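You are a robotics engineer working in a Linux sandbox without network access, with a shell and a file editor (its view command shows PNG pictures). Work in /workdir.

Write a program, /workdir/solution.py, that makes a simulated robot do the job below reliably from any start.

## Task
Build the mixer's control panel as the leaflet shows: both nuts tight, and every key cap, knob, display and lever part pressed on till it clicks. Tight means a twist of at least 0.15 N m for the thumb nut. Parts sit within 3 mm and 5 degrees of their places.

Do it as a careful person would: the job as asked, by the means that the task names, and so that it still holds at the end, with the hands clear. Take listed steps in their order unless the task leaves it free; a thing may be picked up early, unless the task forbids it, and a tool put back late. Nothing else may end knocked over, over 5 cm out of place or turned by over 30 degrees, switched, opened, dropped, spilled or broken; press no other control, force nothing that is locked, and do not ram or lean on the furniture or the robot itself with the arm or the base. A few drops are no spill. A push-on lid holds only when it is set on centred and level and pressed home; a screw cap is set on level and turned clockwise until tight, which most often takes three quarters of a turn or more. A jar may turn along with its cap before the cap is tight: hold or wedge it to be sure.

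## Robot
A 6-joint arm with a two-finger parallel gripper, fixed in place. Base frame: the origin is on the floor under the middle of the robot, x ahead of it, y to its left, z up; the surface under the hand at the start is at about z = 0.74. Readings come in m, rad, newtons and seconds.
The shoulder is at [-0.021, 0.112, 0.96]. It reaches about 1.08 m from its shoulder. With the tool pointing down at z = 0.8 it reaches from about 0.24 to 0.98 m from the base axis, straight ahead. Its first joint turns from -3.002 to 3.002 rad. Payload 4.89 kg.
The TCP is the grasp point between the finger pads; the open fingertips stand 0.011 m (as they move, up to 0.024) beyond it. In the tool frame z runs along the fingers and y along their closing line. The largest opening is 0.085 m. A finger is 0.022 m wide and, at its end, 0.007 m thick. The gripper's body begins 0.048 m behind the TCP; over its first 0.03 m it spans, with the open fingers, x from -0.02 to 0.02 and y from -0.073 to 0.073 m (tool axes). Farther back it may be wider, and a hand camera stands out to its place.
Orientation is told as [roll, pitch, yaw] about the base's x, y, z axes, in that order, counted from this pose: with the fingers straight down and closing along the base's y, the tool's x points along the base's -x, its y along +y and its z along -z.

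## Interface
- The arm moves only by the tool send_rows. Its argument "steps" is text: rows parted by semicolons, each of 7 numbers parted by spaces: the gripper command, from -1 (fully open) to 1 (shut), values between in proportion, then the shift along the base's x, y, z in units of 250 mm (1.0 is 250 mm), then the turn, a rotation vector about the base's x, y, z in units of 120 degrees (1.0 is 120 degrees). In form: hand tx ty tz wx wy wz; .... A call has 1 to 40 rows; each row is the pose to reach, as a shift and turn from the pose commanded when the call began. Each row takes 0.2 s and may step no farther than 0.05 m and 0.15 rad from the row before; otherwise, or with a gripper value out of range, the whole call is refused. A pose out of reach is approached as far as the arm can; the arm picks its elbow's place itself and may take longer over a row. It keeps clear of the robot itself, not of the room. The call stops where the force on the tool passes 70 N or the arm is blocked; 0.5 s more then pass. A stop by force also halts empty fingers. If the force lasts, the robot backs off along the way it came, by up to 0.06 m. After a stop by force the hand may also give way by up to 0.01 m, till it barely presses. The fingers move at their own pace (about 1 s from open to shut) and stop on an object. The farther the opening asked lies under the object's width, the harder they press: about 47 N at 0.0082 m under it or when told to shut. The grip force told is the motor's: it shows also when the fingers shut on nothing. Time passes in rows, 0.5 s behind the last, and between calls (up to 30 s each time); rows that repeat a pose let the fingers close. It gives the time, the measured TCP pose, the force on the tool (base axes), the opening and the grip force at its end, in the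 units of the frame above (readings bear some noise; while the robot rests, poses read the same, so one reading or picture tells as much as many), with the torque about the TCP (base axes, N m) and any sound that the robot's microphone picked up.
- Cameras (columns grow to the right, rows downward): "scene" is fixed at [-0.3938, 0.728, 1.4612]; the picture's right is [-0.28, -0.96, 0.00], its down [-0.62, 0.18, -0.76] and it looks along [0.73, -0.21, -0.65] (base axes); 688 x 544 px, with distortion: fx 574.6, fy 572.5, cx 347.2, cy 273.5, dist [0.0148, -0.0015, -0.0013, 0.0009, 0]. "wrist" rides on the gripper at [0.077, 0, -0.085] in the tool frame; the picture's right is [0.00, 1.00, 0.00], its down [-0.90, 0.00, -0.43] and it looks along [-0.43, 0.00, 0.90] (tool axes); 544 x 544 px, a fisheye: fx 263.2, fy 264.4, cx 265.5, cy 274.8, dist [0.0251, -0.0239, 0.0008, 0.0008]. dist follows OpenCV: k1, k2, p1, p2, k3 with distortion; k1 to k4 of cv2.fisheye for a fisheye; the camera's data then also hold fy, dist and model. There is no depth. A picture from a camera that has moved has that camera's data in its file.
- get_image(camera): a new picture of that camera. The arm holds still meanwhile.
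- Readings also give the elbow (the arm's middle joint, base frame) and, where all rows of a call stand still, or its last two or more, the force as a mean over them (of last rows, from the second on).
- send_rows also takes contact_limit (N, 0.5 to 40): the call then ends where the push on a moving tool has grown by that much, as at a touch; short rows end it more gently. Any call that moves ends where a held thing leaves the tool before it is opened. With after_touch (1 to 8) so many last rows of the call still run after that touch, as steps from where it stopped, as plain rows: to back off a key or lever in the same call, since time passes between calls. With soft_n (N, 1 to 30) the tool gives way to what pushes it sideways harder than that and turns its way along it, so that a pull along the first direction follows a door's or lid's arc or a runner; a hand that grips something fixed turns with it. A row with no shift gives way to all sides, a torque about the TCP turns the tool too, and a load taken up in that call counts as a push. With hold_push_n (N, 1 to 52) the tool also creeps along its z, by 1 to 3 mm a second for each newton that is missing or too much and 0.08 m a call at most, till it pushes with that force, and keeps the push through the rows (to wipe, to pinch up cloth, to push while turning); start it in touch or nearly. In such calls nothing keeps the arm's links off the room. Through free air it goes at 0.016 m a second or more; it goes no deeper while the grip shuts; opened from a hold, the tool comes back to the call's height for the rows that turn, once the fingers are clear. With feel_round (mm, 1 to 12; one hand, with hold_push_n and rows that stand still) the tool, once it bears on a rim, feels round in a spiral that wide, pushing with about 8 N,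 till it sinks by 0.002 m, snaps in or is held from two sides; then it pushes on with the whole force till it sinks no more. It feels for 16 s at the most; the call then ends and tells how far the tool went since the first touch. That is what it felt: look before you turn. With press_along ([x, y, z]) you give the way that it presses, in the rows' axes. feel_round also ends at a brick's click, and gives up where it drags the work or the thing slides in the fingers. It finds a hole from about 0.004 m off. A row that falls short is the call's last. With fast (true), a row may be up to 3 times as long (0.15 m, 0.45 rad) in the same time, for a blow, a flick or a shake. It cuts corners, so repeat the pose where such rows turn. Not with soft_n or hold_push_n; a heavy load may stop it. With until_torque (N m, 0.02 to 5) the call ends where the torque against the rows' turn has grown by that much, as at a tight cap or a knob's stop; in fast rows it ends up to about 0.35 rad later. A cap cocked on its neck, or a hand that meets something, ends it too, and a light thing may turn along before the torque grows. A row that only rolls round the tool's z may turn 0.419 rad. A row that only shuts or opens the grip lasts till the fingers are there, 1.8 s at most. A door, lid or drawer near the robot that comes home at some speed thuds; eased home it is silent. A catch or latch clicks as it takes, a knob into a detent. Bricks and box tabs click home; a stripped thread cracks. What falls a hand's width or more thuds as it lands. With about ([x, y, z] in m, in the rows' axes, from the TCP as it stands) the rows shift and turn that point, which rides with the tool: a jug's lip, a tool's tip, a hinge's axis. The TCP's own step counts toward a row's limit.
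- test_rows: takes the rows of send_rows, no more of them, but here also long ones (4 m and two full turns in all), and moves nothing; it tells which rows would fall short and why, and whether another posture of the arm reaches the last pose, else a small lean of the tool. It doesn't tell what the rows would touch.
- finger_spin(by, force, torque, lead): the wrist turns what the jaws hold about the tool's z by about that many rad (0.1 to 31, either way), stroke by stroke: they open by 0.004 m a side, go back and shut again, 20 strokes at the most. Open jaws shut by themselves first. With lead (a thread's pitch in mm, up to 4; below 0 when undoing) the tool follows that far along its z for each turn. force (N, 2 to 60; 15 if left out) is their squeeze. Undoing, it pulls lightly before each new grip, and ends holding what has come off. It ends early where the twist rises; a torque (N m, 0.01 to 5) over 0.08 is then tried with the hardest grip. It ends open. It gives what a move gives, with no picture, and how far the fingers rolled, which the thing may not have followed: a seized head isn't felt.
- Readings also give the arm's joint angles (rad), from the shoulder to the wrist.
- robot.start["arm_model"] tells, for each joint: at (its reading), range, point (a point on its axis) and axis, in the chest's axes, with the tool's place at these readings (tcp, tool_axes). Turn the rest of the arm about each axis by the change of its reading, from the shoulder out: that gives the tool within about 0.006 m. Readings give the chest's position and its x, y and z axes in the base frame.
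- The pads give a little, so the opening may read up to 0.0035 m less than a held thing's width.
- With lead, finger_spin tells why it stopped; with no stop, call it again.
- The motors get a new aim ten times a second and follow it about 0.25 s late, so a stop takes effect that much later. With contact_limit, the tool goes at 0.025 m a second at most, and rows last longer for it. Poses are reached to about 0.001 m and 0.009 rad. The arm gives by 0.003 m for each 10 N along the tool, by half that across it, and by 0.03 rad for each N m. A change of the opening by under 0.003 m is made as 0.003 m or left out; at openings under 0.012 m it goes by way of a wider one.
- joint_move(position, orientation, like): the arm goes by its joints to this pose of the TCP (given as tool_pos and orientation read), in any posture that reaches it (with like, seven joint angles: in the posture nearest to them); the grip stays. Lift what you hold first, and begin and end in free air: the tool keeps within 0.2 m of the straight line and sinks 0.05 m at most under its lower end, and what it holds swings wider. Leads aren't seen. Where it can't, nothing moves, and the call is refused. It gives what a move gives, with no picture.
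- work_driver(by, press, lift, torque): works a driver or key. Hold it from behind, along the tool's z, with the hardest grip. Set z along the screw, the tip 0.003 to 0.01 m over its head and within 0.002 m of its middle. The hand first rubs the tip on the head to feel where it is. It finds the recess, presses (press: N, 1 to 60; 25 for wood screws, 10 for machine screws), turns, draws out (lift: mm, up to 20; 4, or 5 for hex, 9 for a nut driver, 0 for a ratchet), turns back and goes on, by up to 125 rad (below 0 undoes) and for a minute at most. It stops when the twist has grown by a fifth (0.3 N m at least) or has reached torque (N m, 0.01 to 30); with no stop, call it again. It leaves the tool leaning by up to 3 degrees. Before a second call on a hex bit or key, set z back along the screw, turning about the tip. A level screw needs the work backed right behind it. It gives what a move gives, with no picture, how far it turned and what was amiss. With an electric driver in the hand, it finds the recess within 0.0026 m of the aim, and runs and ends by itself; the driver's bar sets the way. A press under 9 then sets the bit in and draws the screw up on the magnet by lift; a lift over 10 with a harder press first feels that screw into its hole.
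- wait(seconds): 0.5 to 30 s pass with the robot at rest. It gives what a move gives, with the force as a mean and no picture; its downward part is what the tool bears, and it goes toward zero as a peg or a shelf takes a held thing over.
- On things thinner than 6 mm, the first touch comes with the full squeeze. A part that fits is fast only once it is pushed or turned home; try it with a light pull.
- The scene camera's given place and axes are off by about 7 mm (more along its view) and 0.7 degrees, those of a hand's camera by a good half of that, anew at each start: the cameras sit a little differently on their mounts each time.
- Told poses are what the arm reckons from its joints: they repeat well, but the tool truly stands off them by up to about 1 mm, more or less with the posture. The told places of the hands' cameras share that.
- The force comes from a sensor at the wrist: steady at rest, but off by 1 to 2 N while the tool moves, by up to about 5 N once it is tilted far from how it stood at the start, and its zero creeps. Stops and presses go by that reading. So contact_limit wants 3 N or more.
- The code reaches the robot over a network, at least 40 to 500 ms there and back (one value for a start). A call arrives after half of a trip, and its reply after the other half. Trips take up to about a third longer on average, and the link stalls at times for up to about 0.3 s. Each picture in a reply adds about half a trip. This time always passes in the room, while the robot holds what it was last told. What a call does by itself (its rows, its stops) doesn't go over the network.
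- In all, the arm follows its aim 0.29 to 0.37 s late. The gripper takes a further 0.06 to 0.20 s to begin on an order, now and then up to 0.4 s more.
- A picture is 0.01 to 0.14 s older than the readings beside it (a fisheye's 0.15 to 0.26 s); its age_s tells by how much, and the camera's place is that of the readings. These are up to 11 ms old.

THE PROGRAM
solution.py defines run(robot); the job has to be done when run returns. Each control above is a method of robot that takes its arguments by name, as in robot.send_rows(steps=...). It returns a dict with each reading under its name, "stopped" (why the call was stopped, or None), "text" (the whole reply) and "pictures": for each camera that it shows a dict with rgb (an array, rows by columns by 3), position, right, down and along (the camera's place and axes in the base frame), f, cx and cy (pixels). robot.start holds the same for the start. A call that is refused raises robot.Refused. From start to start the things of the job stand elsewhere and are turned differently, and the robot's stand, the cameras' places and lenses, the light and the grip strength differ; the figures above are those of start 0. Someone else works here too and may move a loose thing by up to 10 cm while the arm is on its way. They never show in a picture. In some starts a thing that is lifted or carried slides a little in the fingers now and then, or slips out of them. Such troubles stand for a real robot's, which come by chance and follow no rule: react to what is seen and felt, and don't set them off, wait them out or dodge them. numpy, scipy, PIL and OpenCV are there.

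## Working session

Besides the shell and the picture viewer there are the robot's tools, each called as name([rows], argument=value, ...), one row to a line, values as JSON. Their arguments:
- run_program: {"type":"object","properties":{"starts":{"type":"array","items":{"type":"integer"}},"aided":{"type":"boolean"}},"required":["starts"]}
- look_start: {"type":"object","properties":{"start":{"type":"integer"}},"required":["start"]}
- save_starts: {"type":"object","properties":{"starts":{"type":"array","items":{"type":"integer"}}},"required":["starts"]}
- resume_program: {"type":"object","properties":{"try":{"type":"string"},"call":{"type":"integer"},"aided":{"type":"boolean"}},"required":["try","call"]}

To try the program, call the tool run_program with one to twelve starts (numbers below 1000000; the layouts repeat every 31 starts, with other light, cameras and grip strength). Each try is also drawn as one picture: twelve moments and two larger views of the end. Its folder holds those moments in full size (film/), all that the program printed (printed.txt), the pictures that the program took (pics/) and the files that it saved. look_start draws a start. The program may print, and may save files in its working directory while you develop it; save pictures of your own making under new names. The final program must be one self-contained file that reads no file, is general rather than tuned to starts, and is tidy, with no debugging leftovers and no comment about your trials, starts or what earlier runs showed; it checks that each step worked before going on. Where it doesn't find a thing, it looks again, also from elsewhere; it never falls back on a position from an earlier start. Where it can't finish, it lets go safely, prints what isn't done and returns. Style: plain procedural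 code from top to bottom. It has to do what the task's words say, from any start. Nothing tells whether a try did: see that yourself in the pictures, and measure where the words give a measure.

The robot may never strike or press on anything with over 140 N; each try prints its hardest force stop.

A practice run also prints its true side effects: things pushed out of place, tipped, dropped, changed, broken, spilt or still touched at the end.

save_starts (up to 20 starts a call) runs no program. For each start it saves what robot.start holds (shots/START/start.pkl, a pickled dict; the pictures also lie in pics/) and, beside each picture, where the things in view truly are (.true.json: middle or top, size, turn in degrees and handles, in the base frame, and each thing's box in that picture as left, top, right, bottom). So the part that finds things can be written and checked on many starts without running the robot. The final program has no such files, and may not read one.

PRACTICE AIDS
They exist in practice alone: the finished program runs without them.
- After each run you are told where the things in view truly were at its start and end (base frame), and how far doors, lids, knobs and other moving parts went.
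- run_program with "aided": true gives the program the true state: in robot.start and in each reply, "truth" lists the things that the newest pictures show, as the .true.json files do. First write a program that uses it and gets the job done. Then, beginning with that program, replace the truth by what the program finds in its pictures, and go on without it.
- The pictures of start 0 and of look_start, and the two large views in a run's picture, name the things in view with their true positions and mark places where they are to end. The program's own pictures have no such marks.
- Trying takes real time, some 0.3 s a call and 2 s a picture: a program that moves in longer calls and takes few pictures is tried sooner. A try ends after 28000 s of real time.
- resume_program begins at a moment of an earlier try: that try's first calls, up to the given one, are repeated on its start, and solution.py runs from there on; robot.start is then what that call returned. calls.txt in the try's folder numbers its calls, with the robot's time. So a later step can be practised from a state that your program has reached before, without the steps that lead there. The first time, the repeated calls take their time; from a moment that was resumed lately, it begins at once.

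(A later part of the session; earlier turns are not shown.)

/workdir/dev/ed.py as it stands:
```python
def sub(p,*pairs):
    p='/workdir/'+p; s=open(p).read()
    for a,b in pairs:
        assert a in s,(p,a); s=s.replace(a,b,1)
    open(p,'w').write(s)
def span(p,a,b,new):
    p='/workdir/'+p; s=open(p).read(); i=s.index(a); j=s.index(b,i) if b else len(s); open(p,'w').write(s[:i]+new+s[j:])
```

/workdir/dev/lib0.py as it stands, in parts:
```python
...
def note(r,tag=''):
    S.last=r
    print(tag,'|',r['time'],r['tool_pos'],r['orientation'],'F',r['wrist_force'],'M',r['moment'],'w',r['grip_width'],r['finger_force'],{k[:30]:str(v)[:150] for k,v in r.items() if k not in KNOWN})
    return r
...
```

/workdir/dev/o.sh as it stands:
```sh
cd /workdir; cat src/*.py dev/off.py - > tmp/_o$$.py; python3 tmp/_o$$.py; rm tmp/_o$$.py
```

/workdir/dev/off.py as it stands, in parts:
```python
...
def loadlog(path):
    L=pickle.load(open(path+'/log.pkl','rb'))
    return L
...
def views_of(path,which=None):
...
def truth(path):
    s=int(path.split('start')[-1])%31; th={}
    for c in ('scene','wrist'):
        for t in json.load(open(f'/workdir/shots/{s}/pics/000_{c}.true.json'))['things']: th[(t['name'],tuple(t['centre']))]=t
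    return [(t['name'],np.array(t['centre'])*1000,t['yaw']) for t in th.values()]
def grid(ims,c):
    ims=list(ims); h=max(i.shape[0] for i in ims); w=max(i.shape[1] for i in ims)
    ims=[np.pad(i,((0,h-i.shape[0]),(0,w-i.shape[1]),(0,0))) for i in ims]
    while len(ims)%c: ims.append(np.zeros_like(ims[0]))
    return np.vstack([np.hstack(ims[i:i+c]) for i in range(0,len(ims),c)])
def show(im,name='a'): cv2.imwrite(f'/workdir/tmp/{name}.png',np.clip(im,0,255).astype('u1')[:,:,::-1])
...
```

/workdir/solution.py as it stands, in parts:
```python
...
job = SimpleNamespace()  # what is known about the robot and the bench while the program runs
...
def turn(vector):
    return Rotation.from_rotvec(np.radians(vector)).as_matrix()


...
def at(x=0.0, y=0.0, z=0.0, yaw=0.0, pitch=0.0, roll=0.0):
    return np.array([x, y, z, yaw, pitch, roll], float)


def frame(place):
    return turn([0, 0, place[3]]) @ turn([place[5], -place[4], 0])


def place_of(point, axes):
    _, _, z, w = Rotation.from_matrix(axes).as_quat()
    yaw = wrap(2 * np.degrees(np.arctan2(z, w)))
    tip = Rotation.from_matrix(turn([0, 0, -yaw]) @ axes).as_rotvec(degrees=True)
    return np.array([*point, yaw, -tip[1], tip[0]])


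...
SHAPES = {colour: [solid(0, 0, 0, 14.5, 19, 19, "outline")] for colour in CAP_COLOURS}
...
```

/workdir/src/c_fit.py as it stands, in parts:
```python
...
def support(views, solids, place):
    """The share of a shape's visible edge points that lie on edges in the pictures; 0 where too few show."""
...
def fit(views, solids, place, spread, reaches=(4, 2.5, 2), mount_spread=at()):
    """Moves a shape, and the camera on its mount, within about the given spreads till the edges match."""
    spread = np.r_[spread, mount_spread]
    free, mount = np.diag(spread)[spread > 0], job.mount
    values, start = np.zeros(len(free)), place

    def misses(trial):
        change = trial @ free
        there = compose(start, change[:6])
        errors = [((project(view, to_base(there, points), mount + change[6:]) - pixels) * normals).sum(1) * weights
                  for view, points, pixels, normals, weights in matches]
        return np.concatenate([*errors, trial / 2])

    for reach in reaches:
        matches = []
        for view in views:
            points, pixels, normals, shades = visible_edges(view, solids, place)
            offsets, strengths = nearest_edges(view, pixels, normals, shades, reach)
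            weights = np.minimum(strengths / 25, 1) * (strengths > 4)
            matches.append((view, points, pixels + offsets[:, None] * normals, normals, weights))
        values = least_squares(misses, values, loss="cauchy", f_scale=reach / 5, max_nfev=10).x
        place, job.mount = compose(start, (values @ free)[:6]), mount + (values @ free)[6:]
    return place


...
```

run_program(starts=[1,2,3,4,5,6,7,8])

```text
start 1: the program ran to its end; ended at 960 s after 315 calls; force stops 0; side effects: none; picture: runs/016_start1/film.png
truly, at the start (base frame, m): panel chassis middle [0.414, 0.626, 0.764], turned -45.0 degrees; face plate middle [0.177, 0.926, 0.756], turned -37.0 degrees; thumb nut middle [0.495, 0.334, 0.748], turned -24.0 degrees; thumb nut middle [0.672, 0.356, 0.748], turned -73.0 degrees; red key cap middle [0.184, 0.598, 0.747], turned 148.0 degrees; red key cap middle [0.22, 0.714, 0.747], turned -18.0 degrees; red key cap middle [0.162, 0.648, 0.747], turned 110.0 degrees; red key cap middle [0.253, 0.605, 0.747], turned -43.0 degrees; green key cap middle [0.621, 0.541, 0.747], turned 177.0 degrees; green key cap middle [0.579, 0.346, 0.747], turned -80.0 degrees; green key cap middle [0.838, 0.488, 0.747], turned -169.0 degrees; green key cap middle [0.442, 0.768, 0.747], turned -23.0 degrees; white key cap middle [0.647, 0.585, 0.747], turned 146.0 degrees; yellow key cap middle [0.747, 0.387, 0.747], turned 2.0 degrees; blue key cap middle [0.728, 0.451, 0.747], turned -119.0 degrees; audio knob middle [0.41, 0.424, 0.749], turned 4.0 degrees
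truly, at the end (base frame, m): panel chassis middle [0.414, 0.626, 0.764], turned -45.0 degrees; face plate middle [0.415, 0.626, 0.789], turned -45.0 degrees; thumb nut middle [0.38, 0.743, 0.784], turned 50.0 degrees; thumb nut middle [0.532, 0.589, 0.784], turned -170.0 degrees; red key cap middle [0.342, 0.688, 0.785], turned -136.0 degrees; red key cap middle [0.401, 0.628, 0.785], turned 44.0 degrees; red key cap middle [0.381, 0.648, 0.785], turned 135.0 degrees; red key cap middle [0.362, 0.668, 0.785], turned 44.0 degrees; green key cap middle [0.33, 0.637, 0.785], turned -136.0 degrees; green key cap middle [0.311, 0.657, 0.785], turned 44.0 degrees; green key cap middle [0.37, 0.597, 0.785], turned -45.0 degrees; green key cap middle [0.35, 0.617, 0.785], turned 45.0 degrees; white key cap middle [0.341, 0.527, 0.747], turned 152.0 degrees; yellow key cap middle [0.747, 0.387, 0.747], turned 2.0 degrees; blue key cap middle [0.438, 0.591, 0.785], turned -45.0 degrees; audio knob middle [0.41, 0.424, 0.749], turned 4.0 degrees
Trying again: the part has slid in the fingers
Trying again: the part has slid in the fingers
Trying again: the part has slid in the fingers
Trying again: the part has slid in the fingers
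Trying again: the part has slid in the fingers
Stopped: it went wrong too often 11
calls 316 real s 1524 in calls 1461

start 2: the program ran to its end; ended at 832 s after 259 calls; force stops 0; side effects: none; picture: runs/016_start2/film.png
truly, at the start (base frame, m): panel chassis middle [0.567, 0.543, 0.764], turned -45.0 degrees; face plate middle [0.392, 0.918, 0.756], turned -41.0 degrees; thumb nut middle [0.728, 0.588, 0.748], turned -118.0 degrees; thumb nut middle [0.47, 0.371, 0.748], turned -158.0 degrees; red key cap middle [0.338, 0.6, 0.747], turned -170.0 degrees; red key cap middle [0.173, 0.776, 0.747], turned 84.0 degrees; red key cap middle [0.344, 0.688, 0.747], turned 78.0 degrees; red key cap middle [0.399, 0.477, 0.747], turned -87.0 degrees; green key cap middle [0.889, 0.318, 0.747], turned -28.0 degrees; green key cap middle [0.48, 0.464, 0.747], turned 87.0 degrees; green key cap middle [0.824, 0.41, 0.747], turned -52.0 degrees; green key cap middle [0.668, 0.379, 0.747], turned 155.0 degrees; white key cap middle [0.664, 0.646, 0.747], turned -132.0 degrees; yellow key cap middle [0.708, 0.15, 0.747], turned 23.0 degrees; blue key cap middle [0.721, 0.431, 0.747], turned 3.0 degrees; audio knob middle [0.531, 0.332, 0.749], turned 149.0 degrees
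truly, at the end (base frame, m): panel chassis middle [0.572, 0.546, 0.764], turned -42.0 degrees; face plate middle [0.573, 0.547, 0.789], turned -42.0 degrees; thumb nut middle [0.692, 0.518, 0.784], turned 142.0 degrees; thumb nut middle [0.53, 0.661, 0.784], turned 97.0 degrees; red key cap middle [0.517, 0.585, 0.785], turned 48.0 degrees; red key cap middle [0.538, 0.566, 0.785], turned -42.0 degrees; red key cap middle [0.559, 0.547, 0.785], turned -42.0 degrees; red key cap middle [0.496, 0.603, 0.785], turned 138.0 degrees; green key cap middle [0.889, 0.318, 0.747], turned -28.0 degrees; green key cap middle [0.467, 0.57, 0.785], turned -42.0 degrees; green key cap middle [0.509, 0.533, 0.785], turned -132.0 degrees; green key cap middle [0.488, 0.552, 0.785], turned 139.0 degrees; white key cap middle [0.664, 0.646, 0.747], turned -132.0 degrees; yellow key cap middle [0.708, 0.15, 0.747], turned 23.0 degrees; blue key cap middle [0.721, 0.431, 0.747], turned 3.0 degrees; audio knob middle [0.531, 0.332, 0.749], turned 149.0 degrees
Trying again: a move fell short: stopped in row 9: the held thing left the tool; the commanded pose is now the measured one
Trying again: a move fell short: out of reach
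Trying again: a move fell short: out of reach
Trying again: there is no clear way for the arm
Trying again: there is no clear way for the arm
Trying again: there is no clear way for the arm
Trying again: there is no clear way for the arm
Trying again: there is no clear way for the arm
Stopped: it went wrong too often 9
calls 260 real s 1459 in calls 1380

start 3: the program ran to its end; ended at 80 s after 31 calls; force stops 0; side effects: none; picture: runs/016_start3/film.png
truly, at the start (base frame, m): panel chassis middle [0.479, 0.522, 0.764], turned 36.0 degrees; face plate middle [0.347, 0.955, 0.756], turned -152.0 degrees; thumb nut middle [0.439, 0.724, 0.748], turned 154.0 degrees; thumb nut middle [0.739, 0.362, 0.748], turned -176.0 degrees; red key cap middle [0.335, 0.727, 0.747], turned -32.0 degrees; red key cap middle [0.107, 0.727, 0.747], turned -109.0 degrees; red key cap middle [0.513, 0.764, 0.747], turned 119.0 degrees; red key cap middle [0.254, 0.757, 0.747], turned 106.0 degrees; green key cap middle [0.689, 0.604, 0.747], turned -144.0 degrees; green key cap middle [0.732, 0.3, 0.747], turned 108.0 degrees; green key cap middle [0.938, 0.374, 0.747], turned 174.0 degrees; green key cap middle [0.763, 0.585, 0.747], turned 117.0 degrees; white key cap middle [0.799, 0.535, 0.747], turned -80.0 degrees; yellow key cap middle [0.652, 0.448, 0.747], turned 135.0 degrees; blue key cap middle [0.67, 0.528, 0.747], turned 92.0 degrees; audio knob middle [0.349, 0.638, 0.749], turned -79.0 degrees
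truly, at the end (base frame, m): panel chassis middle [0.479, 0.522, 0.764], turned 36.0 degrees; face plate middle [0.347, 0.955, 0.756], turned -152.0 degrees; thumb nut middle [0.739, 0.362, 0.748], turned -176.0 degrees; red key cap middle [0.335, 0.727, 0.747], turned -32.0 degrees; red key cap middle [0.107, 0.727, 0.747], turned -109.0 degrees; red key cap middle [0.513, 0.764, 0.747], turned 119.0 degrees; red key cap middle [0.254, 0.757, 0.747], turned 106.0 degrees; green key cap middle [0.689, 0.604, 0.747], turned -144.0 degrees; green key cap middle [0.732, 0.3, 0.747], turned 108.0 degrees; green key cap middle [0.938, 0.374, 0.747], turned 174.0 degrees; green key cap middle [0.763, 0.585, 0.747], turned 117.0 degrees; white key cap middle [0.799, 0.535, 0.747], turned -80.0 degrees; yellow key cap middle [0.652, 0.448, 0.747], turned 135.0 degrees; blue key cap middle [0.67, 0.528, 0.747], turned 92.0 degrees; audio knob middle [0.582, 0.676, 0.749], turned -157.0 degrees; panel display middle [0.673, 0.223, 0.747], turned -127.0 degrees
Trying again: a move fell short: out of reach
Trying again: there is no clear way for the arm
Trying again: there is no clear way for the arm
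Trying again: there is no clear way for the arm
Trying again: there is no clear way for the arm
Stopped: it went wrong too often 0
calls 32 real s 121 in calls 66

start 4: the program ran to its end; ended at 79 s after 31 calls; force stops 0; side effects: none; picture: runs/016_start4/film.png
truly, at the start (base frame, m): panel chassis middle [0.389, 0.573, 0.764], turned -45.0 degrees; face plate middle [0.218, 0.871, 0.756], turned -40.0 degrees; thumb nut middle [0.471, 0.725, 0.748], turned -51.0 degrees; thumb nut middle [0.641, 0.434, 0.748], turned -136.0 degrees; red key cap middle [0.107, 0.67, 0.747], turned -137.0 degrees; red key cap middle [0.122, 0.76, 0.747], turned -161.0 degrees; red key cap middle [0.177, 0.704, 0.747], turned 173.0 degrees; red key cap middle [0.187, 0.612, 0.747], turned -63.0 degrees; green key cap middle [0.482, 0.288, 0.747], turned 119.0 degrees; green key cap middle [0.522, 0.426, 0.747], turned 120.0 degrees; green key cap middle [0.428, 0.346, 0.747], turned -37.0 degrees; green key cap middle [0.269, 0.53, 0.747], turned -59.0 degrees; white key cap middle [0.236, 0.475, 0.747], turned -11.0 degrees; yellow key cap middle [0.575, 0.237, 0.747], turned 65.0 degrees; blue key cap middle [0.528, 0.643, 0.747], turned -121.0 degrees; audio knob middle [0.348, 0.419, 0.749], turned 68.0 degrees
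truly, at the end (base frame, m): panel chassis middle [0.389, 0.573, 0.764], turned -45.0 degrees; face plate middle [0.218, 0.871, 0.756], turned -40.0 degrees; thumb nut middle [0.471, 0.725, 0.748], turned -51.0 degrees; thumb nut middle [0.641, 0.434, 0.748], turned -136.0 degrees; red key cap middle [0.107, 0.67, 0.747], turned -137.0 degrees; red key cap middle [0.122, 0.76, 0.747], turned -161.0 degrees; red key cap middle [0.177, 0.704, 0.747], turned 173.0 degrees; red key cap middle [0.187, 0.612, 0.747], turned -63.0 degrees; green key cap middle [0.482, 0.288, 0.747], turned 119.0 degrees; green key cap middle [0.522, 0.426, 0.747], turned 120.0 degrees; green key cap middle [0.428, 0.346, 0.747], turned -37.0 degrees; yellow key cap middle [0.575, 0.237, 0.747], turned 65.0 degrees; blue key cap middle [0.528, 0.643, 0.747], turned -121.0 degrees; audio knob middle [0.348, 0.419, 0.749], turned 68.0 degrees; audio knob middle [0.015, 0.698, 0.749], turned 44.0 degrees; panel display middle [0.681, 0.217, 0.747], turned 129.0 degrees
Trying again: a move fell short: out of reach
Trying again: there is no clear way for the arm
Trying again: there is no clear way for the arm
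Trying again: there is no clear way for the arm
Trying again: there is no clear way for the arm
Stopped: it went wrong too often 0
calls 32 real s 119 in calls 67

start 5: the program ran to its end; ended at 137 s after 55 calls; force stops 0; side effects: none; picture: runs/016_start5/film.png
truly, at the start (base frame, m): panel chassis middle [0.33, 0.562, 0.764], turned 50.0 degrees; face plate middle [0.179, 0.872, 0.756], turned -62.0 degrees; thumb nut middle [0.783, 0.517, 0.748], turned -7.0 degrees; thumb nut middle [0.449, 0.47, 0.748], turned 165.0 degrees; red key cap middle [0.105, 0.643, 0.747], turned 123.0 degrees; red key cap middle [0.016, 0.69, 0.747], turned 92.0 degrees; red key cap middle [0.129, 0.712, 0.747], turned -156.0 degrees; red key cap middle [0.008, 0.757, 0.747], turned 89.0 degrees; green key cap middle [0.61, 0.327, 0.747], turned 61.0 degrees; green key cap middle [0.523, 0.637, 0.747], turned 111.0 degrees; green key cap middle [0.517, 0.572, 0.747], turned -51.0 degrees; green key cap middle [0.642, 0.274, 0.747], turned 48.0 degrees; white key cap middle [0.413, 0.285, 0.747], turned -11.0 degrees; yellow key cap middle [0.556, 0.515, 0.747], turned 69.0 degrees; blue key cap middle [0.547, 0.426, 0.747], turned 175.0 degrees; audio knob middle [0.4, 0.424, 0.749], turned 163.0 degrees
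truly, at the end (base frame, m): panel chassis middle [0.33, 0.562, 0.764], turned 50.0 degrees; face plate middle [0.179, 0.872, 0.756], turned -62.0 degrees; thumb nut middle [0.783, 0.517, 0.748], turned -7.0 degrees; thumb nut middle [0.449, 0.47, 0.748], turned 165.0 degrees; red key cap middle [0.105, 0.643, 0.747], turned 123.0 degrees; red key cap middle [0.016, 0.69, 0.747], turned 92.0 degrees; red key cap middle [0.129, 0.712, 0.747], turned -156.0 degrees; red key cap middle [0.008, 0.757, 0.747], turned 89.0 degrees; green key cap middle [0.61, 0.327, 0.747], turned 61.0 degrees; green key cap middle [0.523, 0.637, 0.747], turned 111.0 degrees; green key cap middle [0.517, 0.572, 0.747], turned -51.0 degrees; green key cap middle [0.642, 0.274, 0.747], turned 48.0 degrees; white key cap middle [0.413, 0.285, 0.747], turned -11.0 degrees; yellow key cap middle [0.556, 0.515, 0.747], turned 69.0 degrees; blue key cap middle [0.547, 0.426, 0.747], turned 175.0 degrees; audio knob middle [0.4, 0.424, 0.749], turned 163.0 degrees
Trying again: the chassis or the face plate has been moved
Trying again: a move fell short: out of reach
Trying again: there is no clear way for the arm
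Trying again: there is no clear way for the arm
Trying again: there is no clear way for the arm
Trying again: there is no clear way for the arm
Stopped: it went wrong too often 0
calls 56 real s 191 in calls 117

start 6: the program crashed; ended at 89 s after 38 calls; force stops 1, the hardest at 82 N; side effects: wj face plate is still touched; picture: runs/016_start6/film.png
truly, at the start (base frame, m): panel chassis middle [0.53, 0.502, 0.764], turned -45.0 degrees; face plate middle [0.322, 0.864, 0.756], turned -44.0 degrees; thumb nut middle [0.386, 0.356, 0.748], turned -100.0 degrees; thumb nut middle [0.666, 0.362, 0.748], turned -167.0 degrees; red key cap middle [0.331, 0.592, 0.747], turned 138.0 degrees; red key cap middle [0.42, 0.646, 0.747], turned 88.0 degrees; red key cap middle [0.418, 0.418, 0.747], turned -50.0 degrees; red key cap middle [0.588, 0.627, 0.747], turned 130.0 degrees; green key cap middle [0.682, 0.593, 0.747], turned 48.0 degrees; green key cap middle [0.62, 0.327, 0.747], turned 141.0 degrees; green key cap middle [0.91, 0.318, 0.747], turned 15.0 degrees; green key cap middle [0.536, 0.282, 0.747], turned 6.0 degrees; white key cap middle [0.501, 0.31, 0.747], turned -13.0 degrees; yellow key cap middle [0.696, 0.421, 0.747], turned -22.0 degrees; blue key cap middle [0.377, 0.442, 0.747], turned -101.0 degrees; audio knob middle [0.539, 0.668, 0.749], turned 33.0 degrees
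truly, at the end (base frame, m): panel chassis middle [0.53, 0.502, 0.764], turned -45.0 degrees; face plate middle [0.463, 0.558, 0.802], turned -44.0 degrees; thumb nut middle [0.386, 0.356, 0.748], turned -100.0 degrees; thumb nut middle [0.666, 0.362, 0.748], turned -167.0 degrees; red key cap middle [0.331, 0.592, 0.747], turned 138.0 degrees; red key cap middle [0.418, 0.418, 0.747], turned -50.0 degrees; red key cap middle [0.588, 0.627, 0.747], turned 130.0 degrees; green key cap middle [0.682, 0.593, 0.747], turned 48.0 degrees; green key cap middle [0.62, 0.327, 0.747], turned 141.0 degrees; green key cap middle [0.91, 0.318, 0.747], turned 15.0 degrees; green key cap middle [0.536, 0.282, 0.747], turned 6.0 degrees; white key cap middle [0.501, 0.31, 0.747], turned -13.0 degrees; yellow key cap middle [0.696, 0.421, 0.747], turned -22.0 degrees; blue key cap middle [0.377, 0.442, 0.747], turned -101.0 degrees; audio knob middle [0.539, 0.668, 0.749], turned 33.0 degrees; audio knob middle [0.467, 0.753, 0.749], turned 151.0 degrees
Trying again: a move fell short: stopped in row 15: the force on the tool passed its limit at 82 N (the readings are from after the stop); the commanded pose is now the measured one
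calls 39 real s 143 in calls 88
Traceback (most recent call last):
  File "solution.py", line 1192, in run
    _run(rec)
    ~~~~^^^^^
  File "solution.py", line 1163, in run
    attempt(fit_plate)
    ~~~~~~~^^^^^^^^^^^
  File "solution.py", line 1144, in attempt
    return step(*details)
  File "solution.py", line 1022, in fit_plate
    job.plate = follow([look(viewpoint(raised(job.plate, 35), 200))], SHAPES["plate"], job.plate)
                                       ~~~~~~^^^^^^^^^^^^^^^
  File "solution.py", line 63, in raised
    return pose + at(z=height)
           ~~~~~^~~~~~~~~~~~~~
TypeError: unsupported operand type(s) for +: 'NoneType' and 'float'

start 7: the program ran to its end; ended at 84 s after 31 calls; force stops 0; side effects: none; picture: runs/016_start7/film.png
truly, at the start (base frame, m): panel chassis middle [0.48, 0.611, 0.764], turned 44.0 degrees; face plate middle [0.356, 0.897, 0.756], turned 64.0 degrees; thumb nut middle [0.564, 0.486, 0.748], turned 84.0 degrees; thumb nut middle [0.573, 0.537, 0.748], turned 41.0 degrees; red key cap middle [0.189, 0.599, 0.747], turned 151.0 degrees; red key cap middle [0.182, 0.782, 0.747], turned -24.0 degrees; red key cap middle [0.366, 0.437, 0.747], turned 130.0 degrees; red key cap middle [0.246, 0.542, 0.747], turned -128.0 degrees; green key cap middle [0.774, 0.461, 0.747], turned 148.0 degrees; green key cap middle [0.647, 0.588, 0.747], turned -176.0 degrees; green key cap middle [0.696, 0.182, 0.747], turned -145.0 degrees; green key cap middle [0.645, 0.415, 0.747], turned -16.0 degrees; white key cap middle [0.919, 0.371, 0.747], turned 41.0 degrees; yellow key cap middle [0.736, 0.34, 0.747], turned 95.0 degrees; blue key cap middle [0.592, 0.376, 0.747], turned -145.0 degrees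; audio knob middle [0.445, 0.322, 0.749], turned -8.0 degrees
truly, at the end (base frame, m): panel chassis middle [0.48, 0.611, 0.764], turned 44.0 degrees; face plate middle [0.356, 0.897, 0.756], turned 64.0 degrees; thumb nut middle [0.564, 0.486, 0.748], turned 84.0 degrees; thumb nut middle [0.573, 0.537, 0.748], turned 41.0 degrees; red key cap middle [0.189, 0.599, 0.747], turned 151.0 degrees; red key cap middle [0.182, 0.782, 0.747], turned -24.0 degrees; red key cap middle [0.366, 0.437, 0.747], turned 130.0 degrees; green key cap middle [0.774, 0.461, 0.747], turned 148.0 degrees; green key cap middle [0.647, 0.588, 0.747], turned -176.0 degrees; green key cap middle [0.696, 0.182, 0.747], turned -145.0 degrees; green key cap middle [0.645, 0.415, 0.747], turned -16.0 degrees; white key cap middle [0.919, 0.371, 0.747], turned 41.0 degrees; yellow key cap middle [0.736, 0.34, 0.747], turned 95.0 degrees; blue key cap middle [0.592, 0.376, 0.747], turned -145.0 degrees; audio knob middle [0.445, 0.322, 0.749], turned -8.0 degrees; audio knob middle [0.45, 0.76, 0.749], turned -112.0 degrees
Trying again: a move fell short: out of reach
Trying again: there is no clear way for the arm
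Trying again: there is no clear way for the arm
Trying again: there is no clear way for the arm
Trying again: there is no clear way for the arm
Stopped: it went wrong too often 0
calls 32 real s 128 in calls 70

start 8: the program ran to its end; ended at 75 s after 31 calls; force stops 0; side effects: none; picture: runs/016_start8/film.png
truly, at the start (base frame, m): panel chassis middle [0.512, 0.5, 0.764], turned -42.0 degrees; face plate middle [0.356, 0.798, 0.756], turned -132.0 degrees; thumb nut middle [0.766, 0.304, 0.748], turned 160.0 degrees; thumb nut middle [0.73, 0.177, 0.748], turned -177.0 degrees; red key cap middle [0.317, 0.467, 0.747], turned 45.0 degrees; red key cap middle [0.52, 0.723, 0.747], turned 43.0 degrees; red key cap middle [0.386, 0.446, 0.747], turned -178.0 degrees; red key cap middle [0.14, 0.617, 0.747], turned 1.0 degrees; green key cap middle [0.665, 0.295, 0.747], turned -27.0 degrees; green key cap middle [0.792, 0.205, 0.747], turned -85.0 degrees; green key cap middle [0.718, 0.484, 0.747], turned -21.0 degrees; green key cap middle [0.479, 0.326, 0.747], turned -39.0 degrees; white key cap middle [0.839, 0.414, 0.747], turned 68.0 degrees; yellow key cap middle [0.596, 0.171, 0.747], turned 103.0 degrees; blue key cap middle [0.88, 0.387, 0.747], turned 49.0 degrees; audio knob middle [0.247, 0.572, 0.749], turned -76.0 degrees
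truly, at the end (base frame, m): panel chassis middle [0.512, 0.5, 0.764], turned -42.0 degrees; face plate middle [0.356, 0.798, 0.756], turned -132.0 degrees; thumb nut middle [0.766, 0.304, 0.748], turned 160.0 degrees; thumb nut middle [0.73, 0.177, 0.748], turned -177.0 degrees; red key cap middle [0.317, 0.467, 0.747], turned 45.0 degrees; red key cap middle [0.52, 0.723, 0.747], turned 43.0 degrees; red key cap middle [0.386, 0.446, 0.747], turned -178.0 degrees; red key cap middle [0.14, 0.617, 0.747], turned 1.0 degrees; green key cap middle [0.665, 0.295, 0.747], turned -27.0 degrees; green key cap middle [0.792, 0.205, 0.747], turned -85.0 degrees; green key cap middle [0.718, 0.484, 0.747], turned -21.0 degrees; green key cap middle [0.479, 0.326, 0.747], turned -39.0 degrees; white key cap middle [0.839, 0.414, 0.747], turned 68.0 degrees; yellow key cap middle [0.596, 0.171, 0.747], turned 103.0 degrees; blue key cap middle [0.88, 0.387, 0.747], turned 49.0 degrees; audio knob middle [0.247, 0.572, 0.749], turned -76.0 degrees
Trying again: a move fell short: out of reach
Trying again: there is no clear way for the arm
Trying again: there is no clear way for the arm
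Trying again: there is no clear way for the arm
Trying again: there is no clear way for the arm
Stopped: it went wrong too often 0
calls 32 real s 119 in calls 65
```

```bash
cd /workdir; cat > dev/an.py <<'E'
def goal_of(p0,kw,k=-1):
    row=np.array(kw['steps'].split(';')[k].split(),float)
    return place_of(p0[:3]+row[1:4]*250,turn(row[4:]*120)@frame(p0))
def trace(path,a,b):
    L=loadlog(path); job.sounds=''; job.shoulder=np.array([60.,0,960]); note(L[0][2])
    for i,(n,kw,r) in enumerate(L[:b]):
        if 'tool_pos' not in r: continue
        p0=job.pose.copy(); note(r)
        if i>=a:
            g=goal_of(p0,kw) if n=='send_rows' else p0
            print(i,n[:4],len(kw.get('steps','').split(';')),g.round().astype(int).tolist(),'->',job.pose.round().astype(int).tolist(),np.degrees(r['joint angles']).round().astype(int).tolist(),round(job.width,1),r.get('heard') or '',(r.get('stopped') or '')[:60])
E
sed -i 's#dev/off.py -#dev/off.py dev/an.py -#' dev/o.sh
dev/o.sh <<'E'
for s in (3,4,7,8): print(s); trace(f'runs/016_start{s}',23,28)
print(6); trace('runs/016_start6',30,39)
E
tail -n 5 runs/016_start6/dbg.txt | cut -c1-200
```

```text
3
23 send 18 [349, 963, 942, 73, 30, 0] -> [349, 963, 942, 73, 30, 0] [65, 69, 0, 24, 122, 85, -8] 30.2  
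25 send 25 [659, 160, 1070, 15, 0, 0] -> [348, 961, 1027, 73, 30, 0] [65, 74, 0, 1, 104, 85, -8] 30.2  
26 send 3 [348, 961, 1027, 73, 30, 0] -> [348, 962, 1027, 73, 30, 0] [65, 73, 0, 1, 104, 85, -8] 30.2  
27 send 3 [348, 962, 1027, 73, 30, 0] -> [348, 962, 1027, 73, 30, 0] [65, 73, 0, 1, 104, 85, -8] 30.2  
4
23 send 18 [226, 917, 913, 80, 15, 0] -> [225, 917, 913, 80, 15, 0] [71, 61, 0, 36, 112, 88, -9] 30.4  
25 send 26 [659, 160, 1070, 15, 0, 0] -> [226, 916, 1056, 80, 15, 0] [71, 68, 0, 1, 84, 88, -9] 30.4  
26 send 3 [226, 916, 1056, 80, 15, 0] -> [226, 916, 1055, 80, 15, 0] [71, 68, 0, 1, 84, 88, -9] 30.4  
27 send 3 [226, 916, 1055, 80, 15, 0] -> [226, 916, 1055, 80, 15, 0] [71, 68, 0, 1, 84, 88, -9] 30.4  
7
23 send 19 [375, 953, 941, 72, 30, 0] -> [374, 953, 940, 72, 30, 0] [63, 68, 0, 25, 123, 86, -7] 30.4  
25 send 24 [659, 161, 1070, 15, 0, 0] -> [374, 952, 1028, 72, 30, 0] [63, 72, 0, 3, 105, 86, -7] 30.4  
26 send 3 [374, 952, 1028, 72, 30, 0] -> [374, 952, 1028, 72, 30, 0] [63, 72, 0, 3, 105, 86, -7] 30.4  
27 send 3 [374, 952, 1028, 72, 30, 0] -> [374, 952, 1028, 72, 30, 0] [63, 72, 0, 3, 105, 86, -7] 30.4  
8
23 send 18 [364, 822, 891, 70, 0, 0] -> [364, 822, 890, 70, 0, 0] [61, 62, 0, 32, 94, 90, -9] 30.4  
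25 send 23 [659, 160, 1070, 15, 0, 0] -> [364, 821, 1007, 70, 0, 0] [61, 69, 0, 1, 70, 90, -9] 30.4  
26 send 3 [364, 821, 1007, 70, 0, 0] -> [364, 821, 1006, 70, 0, 0] [61, 69, 0, 1, 70, 90, -9] 30.4  
27 send 3 [364, 821, 1006, 70, 0, 0] -> [364, 821, 1006, 70, 0, 0] [61, 69, 0, 1, 70, 90, -9] 30.4  
6
31 send 7 [427, 794, 822, 46, 0, 0] -> [427, 793, 822, 46, 0, 0] [56, 64, 0, 39, 103, 90, 10] 30.4  
32 send 2 [427, 794, 796, 46, 0, 0] -> [427, 794, 796, 46, 0, 0] [56, 65, 0, 40, 105, 90, 10] 30.4  
33 send 6 [427, 794, 772, 46, 0, 0] -> [428, 794, 772, 46, 0, 0] [56, 67, 0, 40, 107, 90, 11] 30.4  
34 send 3 [428, 794, 772, 46, 0, 0] -> [428, 794, 772, 46, 0, 0] [56, 67, 0, 40, 107, 90, 11] 8.8  
35 send 5 [428, 794, 832, 46, 0, 0] -> [427, 794, 832, 46, 0, 0] [56, 63, 0, 38, 102, 90, 11] 9.1  
37 send 15 [570, 485, 776, 44, -1, 1] -> [573, 485, 815, 44, -1, 1] [32, 40, 0, 85, 124, 89, -12] 8.8  stopped in row 15: the force on the tool passed its limit at
38 send 3 [573, 485, 815, 44, -1, 1] -> [573, 485, 815, 44, -1, 1] [32, 40, 0, 85, 124, 89, -12] 8.8  
[28] follow [-0.36, 0.14, -0.02] 0.84
[30] follow [-7.11, 5.91, 0.18] 0.63
[34] took plate [0.75, 0.58, 0.05, -0.23, -0.11, 0.11] 8.8
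[36] plate in hand [-18.63, 131.15, -31.24, -88.89, 0.56, 0.56] 0.62
[37] TROUBLE a move fell short: stopped in row 15: the force on the tool passed its limit at 82 N (the readings are from after the stop); the commanded pose is now the measured one
```

```bash
cd /workdir; for s in 6 3 4 5 7 8; do echo == $s; grep -v -E "survey|TROUBLE" runs/016_start$s/dbg.txt | sed 's/, /,/g' | cut -c1-120 | awk 'NR==1||NR>2' | head -8; done; dev/o.sh <<'E'
ims=[]
for s,c in ((3,24),(4,24),(8,24),(6,30)):
    v=views_of(f'runs/016_start{s}',[c])[0]; ims.append(v.image)
show(grid(ims,2))
E
```

```text
== 6
[14] search [0.9,529.64,502.43,740.65,-44.94] [0.49,527.61,501.77,741.69,135.27]
[14] search [0.86,321.21,863.92,740.65,-43.66] [0.67,321.67,863.37,740.65,136.5]
[22] follow [-0.25,-0.1,-0.05] 0.93
[22] calibrated [529.35,502.36,668.2,-45.01,-0.0,0.0] [1.92,4.82,70.97,0.15,0.12,-0.09] 0.95
[24] follow [1.84,2.05,-0.57] 0.56
[28] follow [-0.36,0.14,-0.02] 0.84
[30] follow [-7.11,5.91,0.18] 0.63
[34] took plate [0.75,0.58,0.05,-0.23,-0.11,0.11] 8.8
== 3
[14] search [0.91,478.36,522.07,741.73,35.89] [0.42,482.12,514.72,743.94,-143.99]
[14] search [0.84,346.55,954.69,741.73,-151.63] [0.36,346.58,954.68,741.73,28.47]
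[22] follow [-0.32,-0.28,-0.1] 0.56
[22] calibrated [479.7,521.67,724.03,35.72,-0.0,0.0] [-7.26,1.74,20.71,-0.45,0.15,-0.03] 0.95
[24] follow [7.21,3.66,-0.02] 0.33
== 4
[14] search [0.89,389.0,573.2,740.28,-44.95] [0.39,383.78,566.23,739.43,134.86]
[14] search [0.82,217.51,871.41,740.28,-39.62] [0.52,218.05,871.01,740.28,140.22]
[22] follow [0.12,0.67,-0.19] 0.69
[22] calibrated [389.87,573.63,747.07,-33.3,-0.0,0.0] [-3.82,-10.85,-9.41,0.02,-0.14,-12.22] 0.94
[24] follow [-4.69,-4.73,-0.47] 0.29
== 5
[14] search [0.93,329.09,564.03,740.58,49.94] [0.44,334.02,559.52,743.4,-130.09]
[14] search [0.86,177.27,873.4,740.58,-61.58] [0.44,177.17,873.61,740.58,118.45]
[22] follow [-1.84,0.13,-0.02] 0.49
[37] search [0.92,330.17,562.89,740.1,49.87] [0.44,334.94,558.78,741.49,-130.18]
[37] search [0.99,551.35,723.16,740.1,-45.28] [0.38,485.76,862.55,740.1,-66.48]
[37] search [0.88,178.51,872.37,740.1,-61.62] [0.44,80.87,930.98,740.1,117.2]
[46] follow [-0.37,-0.16,-0.02] 0.88
[46] calibrated [330.17,562.14,764.02,55.42,-0.0,0.0] [0.18,-8.04,-23.01,-0.22,0.04,-5.51] 0.95
== 7
[14] search [0.91,479.27,611.27,740.65,43.58] [0.4,483.22,592.95,741.97,-135.19]
[14] search [0.86,356.1,896.95,740.65,63.61] [0.43,355.56,896.93,740.65,-116.19]
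[22] follow [1.19,-1.72,0.03] 0.61
[22] calibrated [480.05,610.21,715.97,43.52,-0.0,0.0] [-1.82,-0.0,25.58,-0.33,0.02,0.43] 0.97
[24] follow [-0.2,4.57,0.2] 0.29
== 8
[14] search [0.92,510.59,499.12,740.93,-41.67] [0.43,507.56,490.65,742.92,138.22]
[14] search [0.89,355.01,796.46,740.93,-132.01] [0.42,354.99,796.17,740.93,48.07]
[22] follow [-0.53,1.07,-0.06] 0.61
[22] calibrated [511.96,500.33,807.09,-41.54,-0.0,0.0] [1.11,-0.48,-63.6,0.07,-0.05,0.15] 0.95
[24] follow [-3.15,-4.56,0.26] 0.23
```

View /workdir/tmp/a.png

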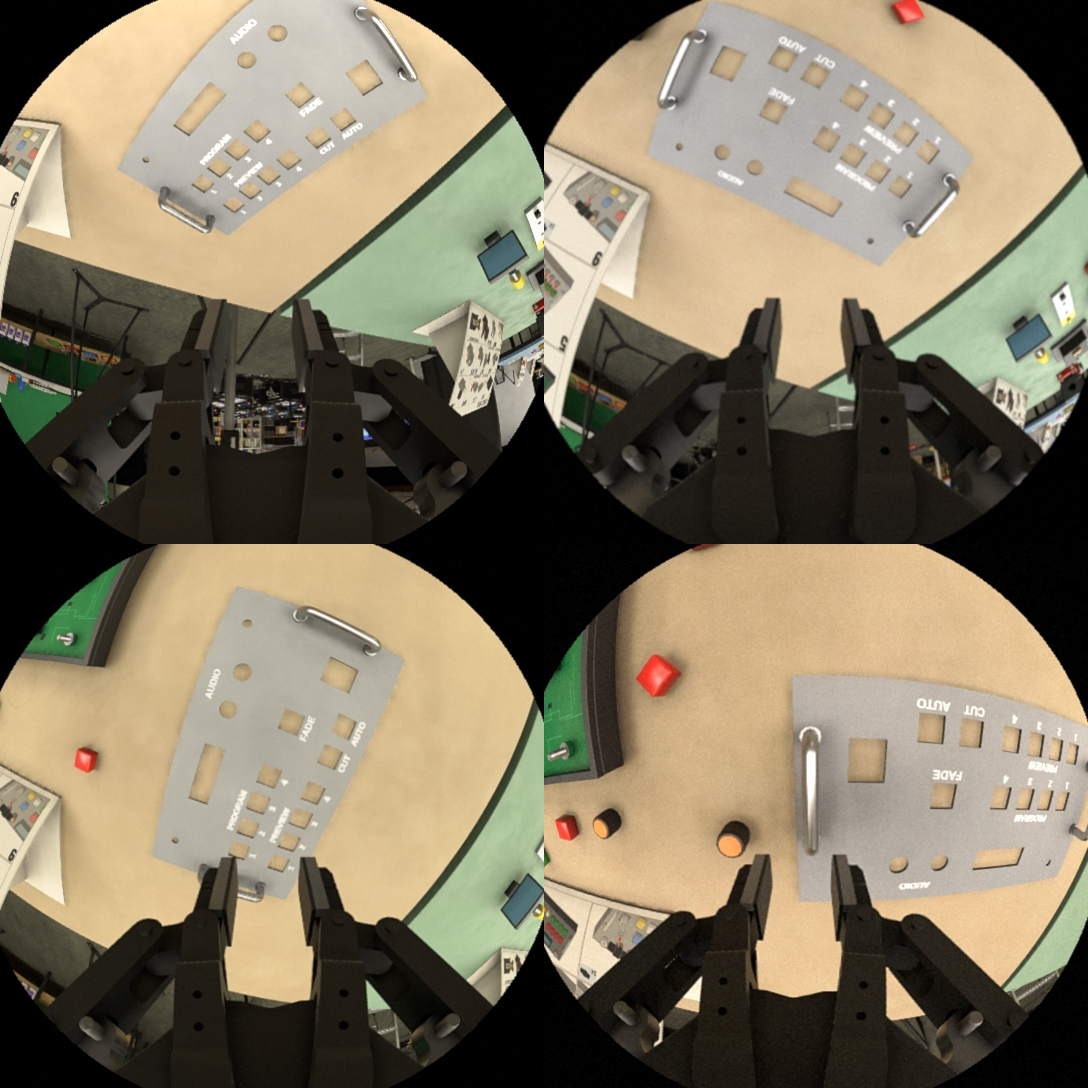

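```bash
cd /workdir; python3 - <<'E'
exec(open('/workdir/dev/ed.py').read())
sub('src/c_fit.py',('''        return np.concatenate([*errors, trial / 2])
''','''        errors = np.concatenate(errors)
        return np.r_[np.sign(errors) * reach / 5 * np.sqrt(np.log1p((5 * errors / reach) ** 2)), trial / 2]
'''),('least_squares(misses, values, loss="cauchy", f_scale=reach / 5, max_nfev=10)','least_squares(misses, values, max_nfev=12)'))
E
dev/o.sh <<'E'
for s in range(1,9):
    p=f'runs/016_start{s}'; V=views_of(p,range(23)); S=SHAPES['chassis']; job.held=None
    t=[t for t in truth(p) if 'chassis' in t[0]][0]; t0=time.time()
    f=fit(V[:7],S,at(*t[1][:2],740,t[2]),at(9,9,0,3),(6,4)); f=fit(V[:7],S,f,at(9,9,3,3),(5,3,2),at(4,4,4,.5,.5,.5)); m=job.mount
    g=fit(V,S,f,at(4,4,3,1),(6,4,2.5,1.5),at(4,4,4,.5,.5,.5))
    print(s,t[1][:2],f[:4].round(1),m.round(1),'|',g[:4].round(1),job.mount.round(2),round(support(V[7:],S,g),2),round(time.time()-t0))
E
grep -E "calibrated|in hand|TROUBLE|SEATED|follow" runs/016_start1/dbg.txt | sed 's/, /,/g' | cut -c1-90 | awk '/calib|in hand|SEATED/' | tr '\n' ';'; echo; echo; sed 's/, /,/g' runs/016_start2/dbg.txt | cut -c1-130 | awk '/calib|plate|lowered|TROUBLE|put down/ || (/follow/ && /\[-?[1-9]/ && $3 !~ /^\[-?0.*,-?0\..*,-?0\./)'
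```

```text
1 [414. 626.] [414.  625.5 741.2 -45.4] [ 1.  -0.5  0.8 -0.1  0.2  0.1] | [414.1 625.7 741.9 -45.4] [ 0.73 -0.65  0.36 -0.13  0.22  0.12] 0.95 2
2 [567. 543.] [566.3 543.1 739.5 -44.9] [-0.3  4.2  1.7 -0.2 -0.3 -0.1] | [566.2 543.  740.3 -44.9] [-0.57  3.84  1.18 -0.24 -0.22 -0.09] 0.95 2
3 [479. 522.] [478.3 522.  741.8  35.9] [-6.8  3.7  3.  -0.3  0.1 -0.2] | [479.7 521.7 740.9  35.8] [-6.91  1.94  3.87 -0.38  0.04 -0.1 ] 0.95 2
4 [389. 573.] [389.  573.2 740.2 -44.9] [-2.5 -0.5 -2.9  0.  -0.  -0.5] | [389.9 573.4 740.3 -45.1] [-2.84 -1.48 -2.78 -0.04 -0.06 -0.43] 0.94 2
5 [330. 562.] [329.1 564.  740.6  49.9] [-0.3 -1.   0.6 -0.2  0.  -0. ] | [330.  562.1 741.1  49.8] [ 0.73 -3.22 -0.01 -0.23  0.06  0.08] 0.96 2
6 [530. 502.] [529.6 502.4 740.7 -44.9] [ 2.1  4.9 -1.9  0.2  0.  -0.1] | [529.5 502.4 741.3 -45. ] [ 2.    4.28 -2.18  0.07  0.07 -0.15] 0.95 2
7 [480. 611.] [479.3 611.3 740.6  43.6] [-2.1  1.8  0.6 -0.2 -0.   0.4] | [480.1 610.3 740.8  43.5] [-1.59  0.06  0.79 -0.31 -0.07  0.44] 0.97 2
8 [512. 500.] [510.6 499.1 740.9 -41.7] [ 2.6  0.6  2.4  0.1 -0.   0.3] | [511.8 500.2 740.6 -41.7] [ 1.57 -0.77  2.77 -0.07 -0.13  0.27] 0.95 2
[22] calibrated [414.06,625.68,741.36,-45.43,-0.0,0.0] [1.03,-0.57,0.97,-0.12,0.13,0.18] 0;[36] plate in hand [-17.41,129.35,-33.71,-89.02,1.48,-0.01] 0.95;[40] plate in hand [-17.59,129.33,-33.96,-88.92,1.62,0.04] 0.97;[46] plate in hand [-17.73,129.31,-34.22,-88.86,1.65,0.21] 0.96;[59] in hand 0.32 1.0 20.0;[67] SEATED nut True 0.37 0.88 [];[76] in hand 0.65 1.0 20.8;[84] SEATED nut True 0.69 0.9 [];[93] in hand 0.52 1.0 20.0;[99] SEATED red True -0.01 0.95 ['snap'];[108] in hand 0.73 0.91 20.0;[114] SEATED red True 0.91 0.82 ['snap'];[123] in hand 0.35 1.0 20.0;[129] SEATED red True 0.84 0.87 ['snap'];[138] in hand 0.1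 1.0 20.0;[144] SEATED red True 0.53 0.97 ['snap'];[153] in hand -0.04 1.0 20.0;[160] SEATED green True -0.81 0.87 ['snap'];[169] in hand 0.91 1.0 20.0;[175] SEATED green True 0.05 0.84 ['snap'];[184] in hand 1.0 1.0 20.0;[190] SEATED green True 0.24 0.87 ['snap'];[212] in hand 0.04 1.0 20.0;[218] SEATED green True 0.51 0.79 ['snap'];[227] in hand 0.31 0.91 20.0;[234] SEATED blue True 0.27 0.87 ['snap'];[243] in hand 4.54 0.8 20.0;[259] in hand 4.72 0.8 20.0;[275] in hand 6.37 0.82 20.0;[291] in hand 6.72 0.36 20.0;[307] in hand 3.19 0.7 20.0;

[22] calibrated [566.19,543.02,739.24,-44.92,-0.0,0.0] [-0.61,3.74,2.28,-0.27,-0.21,-0.06] 0.95
[34] took plate [-0.12,-0.51,0.2,0.02,-0.31,0.0] 8.8
[36] plate in hand [-18.28,127.83,-28.49,-90.98,1.34,-14.01] 0.48
[40] plate in hand [-17.68,127.71,-29.28,-91.83,3.71,-12.63] 0.58
[43] lowered [0.27,-0.01,19.36,0.18,-0.24,0.02] [0.2,-0.1,-1.7] [-0.07,-0.22,0.03]
[44] plate in hand [-19.76,129.78,-28.57,-89.77,0.37,-12.72] 0.62
[44] plate on chassis [-1.72,-2.6,52.81,2.56,-2.88,-0.2]
[46] plate in hand [-17.48,128.08,-29.9,-91.67,3.74,-9.99] 0.57
[49] lowered [0.16,-0.29,19.97,-0.12,-0.18,0.24] [-0.4,-0.4,-1.5] [-0.09,-0.24,-0.01]
[50] plate in hand [-19.57,129.54,-29.45,-89.74,0.9,-11.22] 0.61
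[50] plate on chassis [-1.2,-2.15,53.73,2.09,-2.73,-1.27]
[52] plate in hand [-21.22,128.78,-28.19,-89.23,-0.41,-12.44] 0.57
[56] lowered [0.31,0.2,12.72,-0.01,-0.24,0.19] [0.2,-1.3,-2.1] [-0.02,0.09,0.19]
[57] plate in hand [-21.02,129.59,-32.21,-88.77,0.17,-7.27] 0.97
[57] plate on chassis [-0.82,1.26,42.31,0.41,0.49,4.93]
[59] plate in hand [-22.44,128.62,-29.45,-88.14,-0.67,-4.08] 0.72
[62] lowered [-1.02,-1.11,2.58,0.52,-0.03,0.77] [-0.7,-1.1,-1.5] [0.08,-0.04,0.19]
[63] plate in hand [-19.77,129.68,-32.97,-88.96,0.0,-4.07] 0.97
[63] plate on chassis [-1.21,0.2,33.99,-0.3,-0.15,-0.0]
[67] plate lies [-0.72,0.41,33.52,-0.37,-0.02,0.13] 0.94
[85] follow [1.92,6.25,2.92] 0.94
[142] TROUBLE a move fell short: stopped in row 9: the held thing left the tool; the commanded pose is now the measured one
[172] TROUBLE a move fell short: out of reach
[174] TROUBLE a move fell short: out of reach
[253] TROUBLE there is no clear way for the arm
[254] TROUBLE there is no clear way for the arm
[255] TROUBLE there is no clear way for the arm
[256] TROUBLE there is no clear way for the arm
[257] TROUBLE there is no clear way for the arm
```

```bash
cd /workdir; sed 's/, /,/g' runs/016_start2/dbg.txt | cut -c1-200 | awk -F'[][]' '($2>76 && $2<87) || ($2>136 && $2<182) || $2>247' | grep -v -E "follow|search" | cut -c1-190; dev/o.sh <<'E'
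trace('runs/016_start2',140,146); trace('runs/016_start2',170,175); trace('runs/016_start2',250,255)
ims=[v.image for v in views_of('runs/016_start2',[36,145,146,147])][:2]+[v.image for v in views_of('runs/016_start1',[243,259])]
show(grid(ims,2))
E
```

```text
[78] touch [0.82,0.32,10.7,-0.02,-0.23,-0.0] [-0.7,-0.7,-0.3] []
[79] felt [0.72,-0.18,5.7,-0.48,-0.34,0.29] [0.3,0.6,0.7] [] stopped in row 5: it sank and bears again,or is held from two sides; the commanded pose is now the measured one
[80] spin [530.8,660.5,806.2,-12.72,0.17,1.09] None ['chest axes: [[1.0,0.0,0.0],[0.0,1.0,0.0],[0.0,0.0,1.0]]','fingers rolled: 12.008'] []
[81] spin [531.3,660.5,804.5,20.35,1.32,1.03] None ['chest axes: [[1.0,0.0,0.0],[0.0,1.0,0.0],[0.0,0.0,1.0]]','fingers rolled: 12.008'] []
[82] spin [529.9,660.8,803.0,53.51,1.83,0.0] None ['chest axes: [[1.0,0.0,0.0],[0.0,1.0,0.0],[0.0,0.0,1.0]]','fingers rolled: 12.008'] []
[83] spin [529.3,661.6,803.0,-13.98,0.52,0.97] the twist at the wrist rose to the torque asked for ['fingers rolled: 2.042','strokes: 3'] []
[85] SEATED nut True 0.14 0.87 []
[140] took red [0.22,0.09,0.16,0.07,0.0,0.0] 20.0
[142] TROUBLE a move fell short: stopped in row 9: the held thing left the tool; the commanded pose is now the measured one
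[145] examine red [172.76,776.32,739.24,82.87,-0.0,0.0] 0.95 {'red': 11.7}
[149] took red [-0.26,0.08,-0.04,-0.25,0.11,-0.11] 20.0
[152] in hand 0.39 0.95 20.0
[154] touch [0.12,-0.26,1.3,-0.13,-0.0,-0.23] [0.0,-0.7,0.6] []
[155] push 16 [537.8,566.3,804.0,-42.11,0.17,-0.23] [-2.3,-5.3,16.1] ['snap']
[159] SEATED red True 0.98 1.0 ['snap']
[161] examine stem [613.75,305.53,739.24,163.01,-0.0,0.0] 0.69 {'stem': 11.2,'display': 0.4}
[163] examine knob [179.32,641.3,739.24,90.0,-0.0,0.0] 1.0 {'knob': 12.1}
[165] examine yellow [707.78,150.57,739.24,23.57,-0.0,0.0] 0.87 {'yellow': 11.3}
[167] examine green [823.86,410.63,739.24,40.03,-0.0,0.0] 0.97 {'green': 11.8}
[169] examine green [888.28,318.23,739.24,151.72,-0.0,0.0] 1.0 {'green': 13.4}
[171] examine display [957.46,273.3,739.53,55.71,-0.0,0.0] 1.0 {'display': 0.5}
[172] TROUBLE a move fell short: out of reach
[174] TROUBLE a move fell short: out of reach
[248] touch [0.43,-0.19,1.4,-0.08,0.11,0.06] [-0.5,-0.6,0.3] []
[249] push 16 [508.3,532.9,804.0,-41.83,0.11,-0.11] [-5.6,-5.7,15.4] ['snap']
[253] SEATED green True 0.91 0.89 ['snap']
[253] TROUBLE there is no clear way for the arm
[254] TROUBLE there is no clear way for the arm
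[255] TROUBLE there is no clear way for the arm
[256] TROUBLE there is no clear way for the arm
[257] TROUBLE there is no clear way for the arm
140 send 3 [344, 688, 767, 76, 0, 0] -> [344, 688, 767, 76, 0, 0] [57, 48, 0, 78, 127, 90, -19] 20.0  
141 send 3 [344, 688, 817, 76, 0, 0] -> [344, 688, 817, 76, 0, 0] [57, 44, 0, 77, 121, 90, -19] 20.0  
142 send 21 [538, 566, 840, -42, 0, 0] -> [426, 636, 839, 26, 0, 0] [49, 42, 0, 78, 120, 90, 24] 0.0  stopped in row 9: the held thing left the tool; the commande
143 send 3 [426, 636, 869, 26, 0, 0] -> [427, 636, 870, 26, 0, 0] [50, 40, 0, 77, 117, 90, 23] 0.0  
144 send 13 [176, 803, 830, 82, 0, 0] -> [176, 802, 830, 82, 0, 0] [72, 52, 0, 60, 112, 90, -9] 0.0  
170 send 16 [1014, 290, 879, 17, 30, 0] -> [1014, 290, 880, 17, 30, 0] [8, 68, 0, 33, 131, 86, -8] 30.4  
172 send 16 [659, 160, 1070, 15, 0, 0] -> [1013, 289, 1051, 17, 30, 0] [8, 71, 0, 3, 103, 86, -8] 30.4  
173 send 3 [1013, 289, 1051, 17, 30, 0] -> [1013, 289, 1050, 17, 30, 0] [8, 71, 0, 3, 103, 86, -8] 30.4  
174 send 12 [659, 160, 1070, 15, 0, 0] -> [1011, 289, 1060, 17, 30, 0] [8, 71, 0, 1, 102, 85, -8] 30.4  
250 send 2 [508, 533, 809, -42, 0, 0] -> [508, 533, 804, -42, 0, 0] [39, 40, 0, 88, 127, 90, 81] 20.0  
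251 send 3 [508, 533, 804, -42, 0, 0] -> [508, 533, 804, -42, 0, 0] [39, 40, 0, 88, 128, 90, 81] 30.1  
252 send 3 [508, 533, 844, -42, 0, 0] -> [508, 533, 842, -42, 0, 0] [39, 37, 0, 86, 123, 90, 81] 30.1  
254 send 3 [508, 533, 872, -42, 0, 0] -> [508, 534, 871, -42, 0, 0] [39, 35, 0, 85, 120, 90, 81] 30.1  
```

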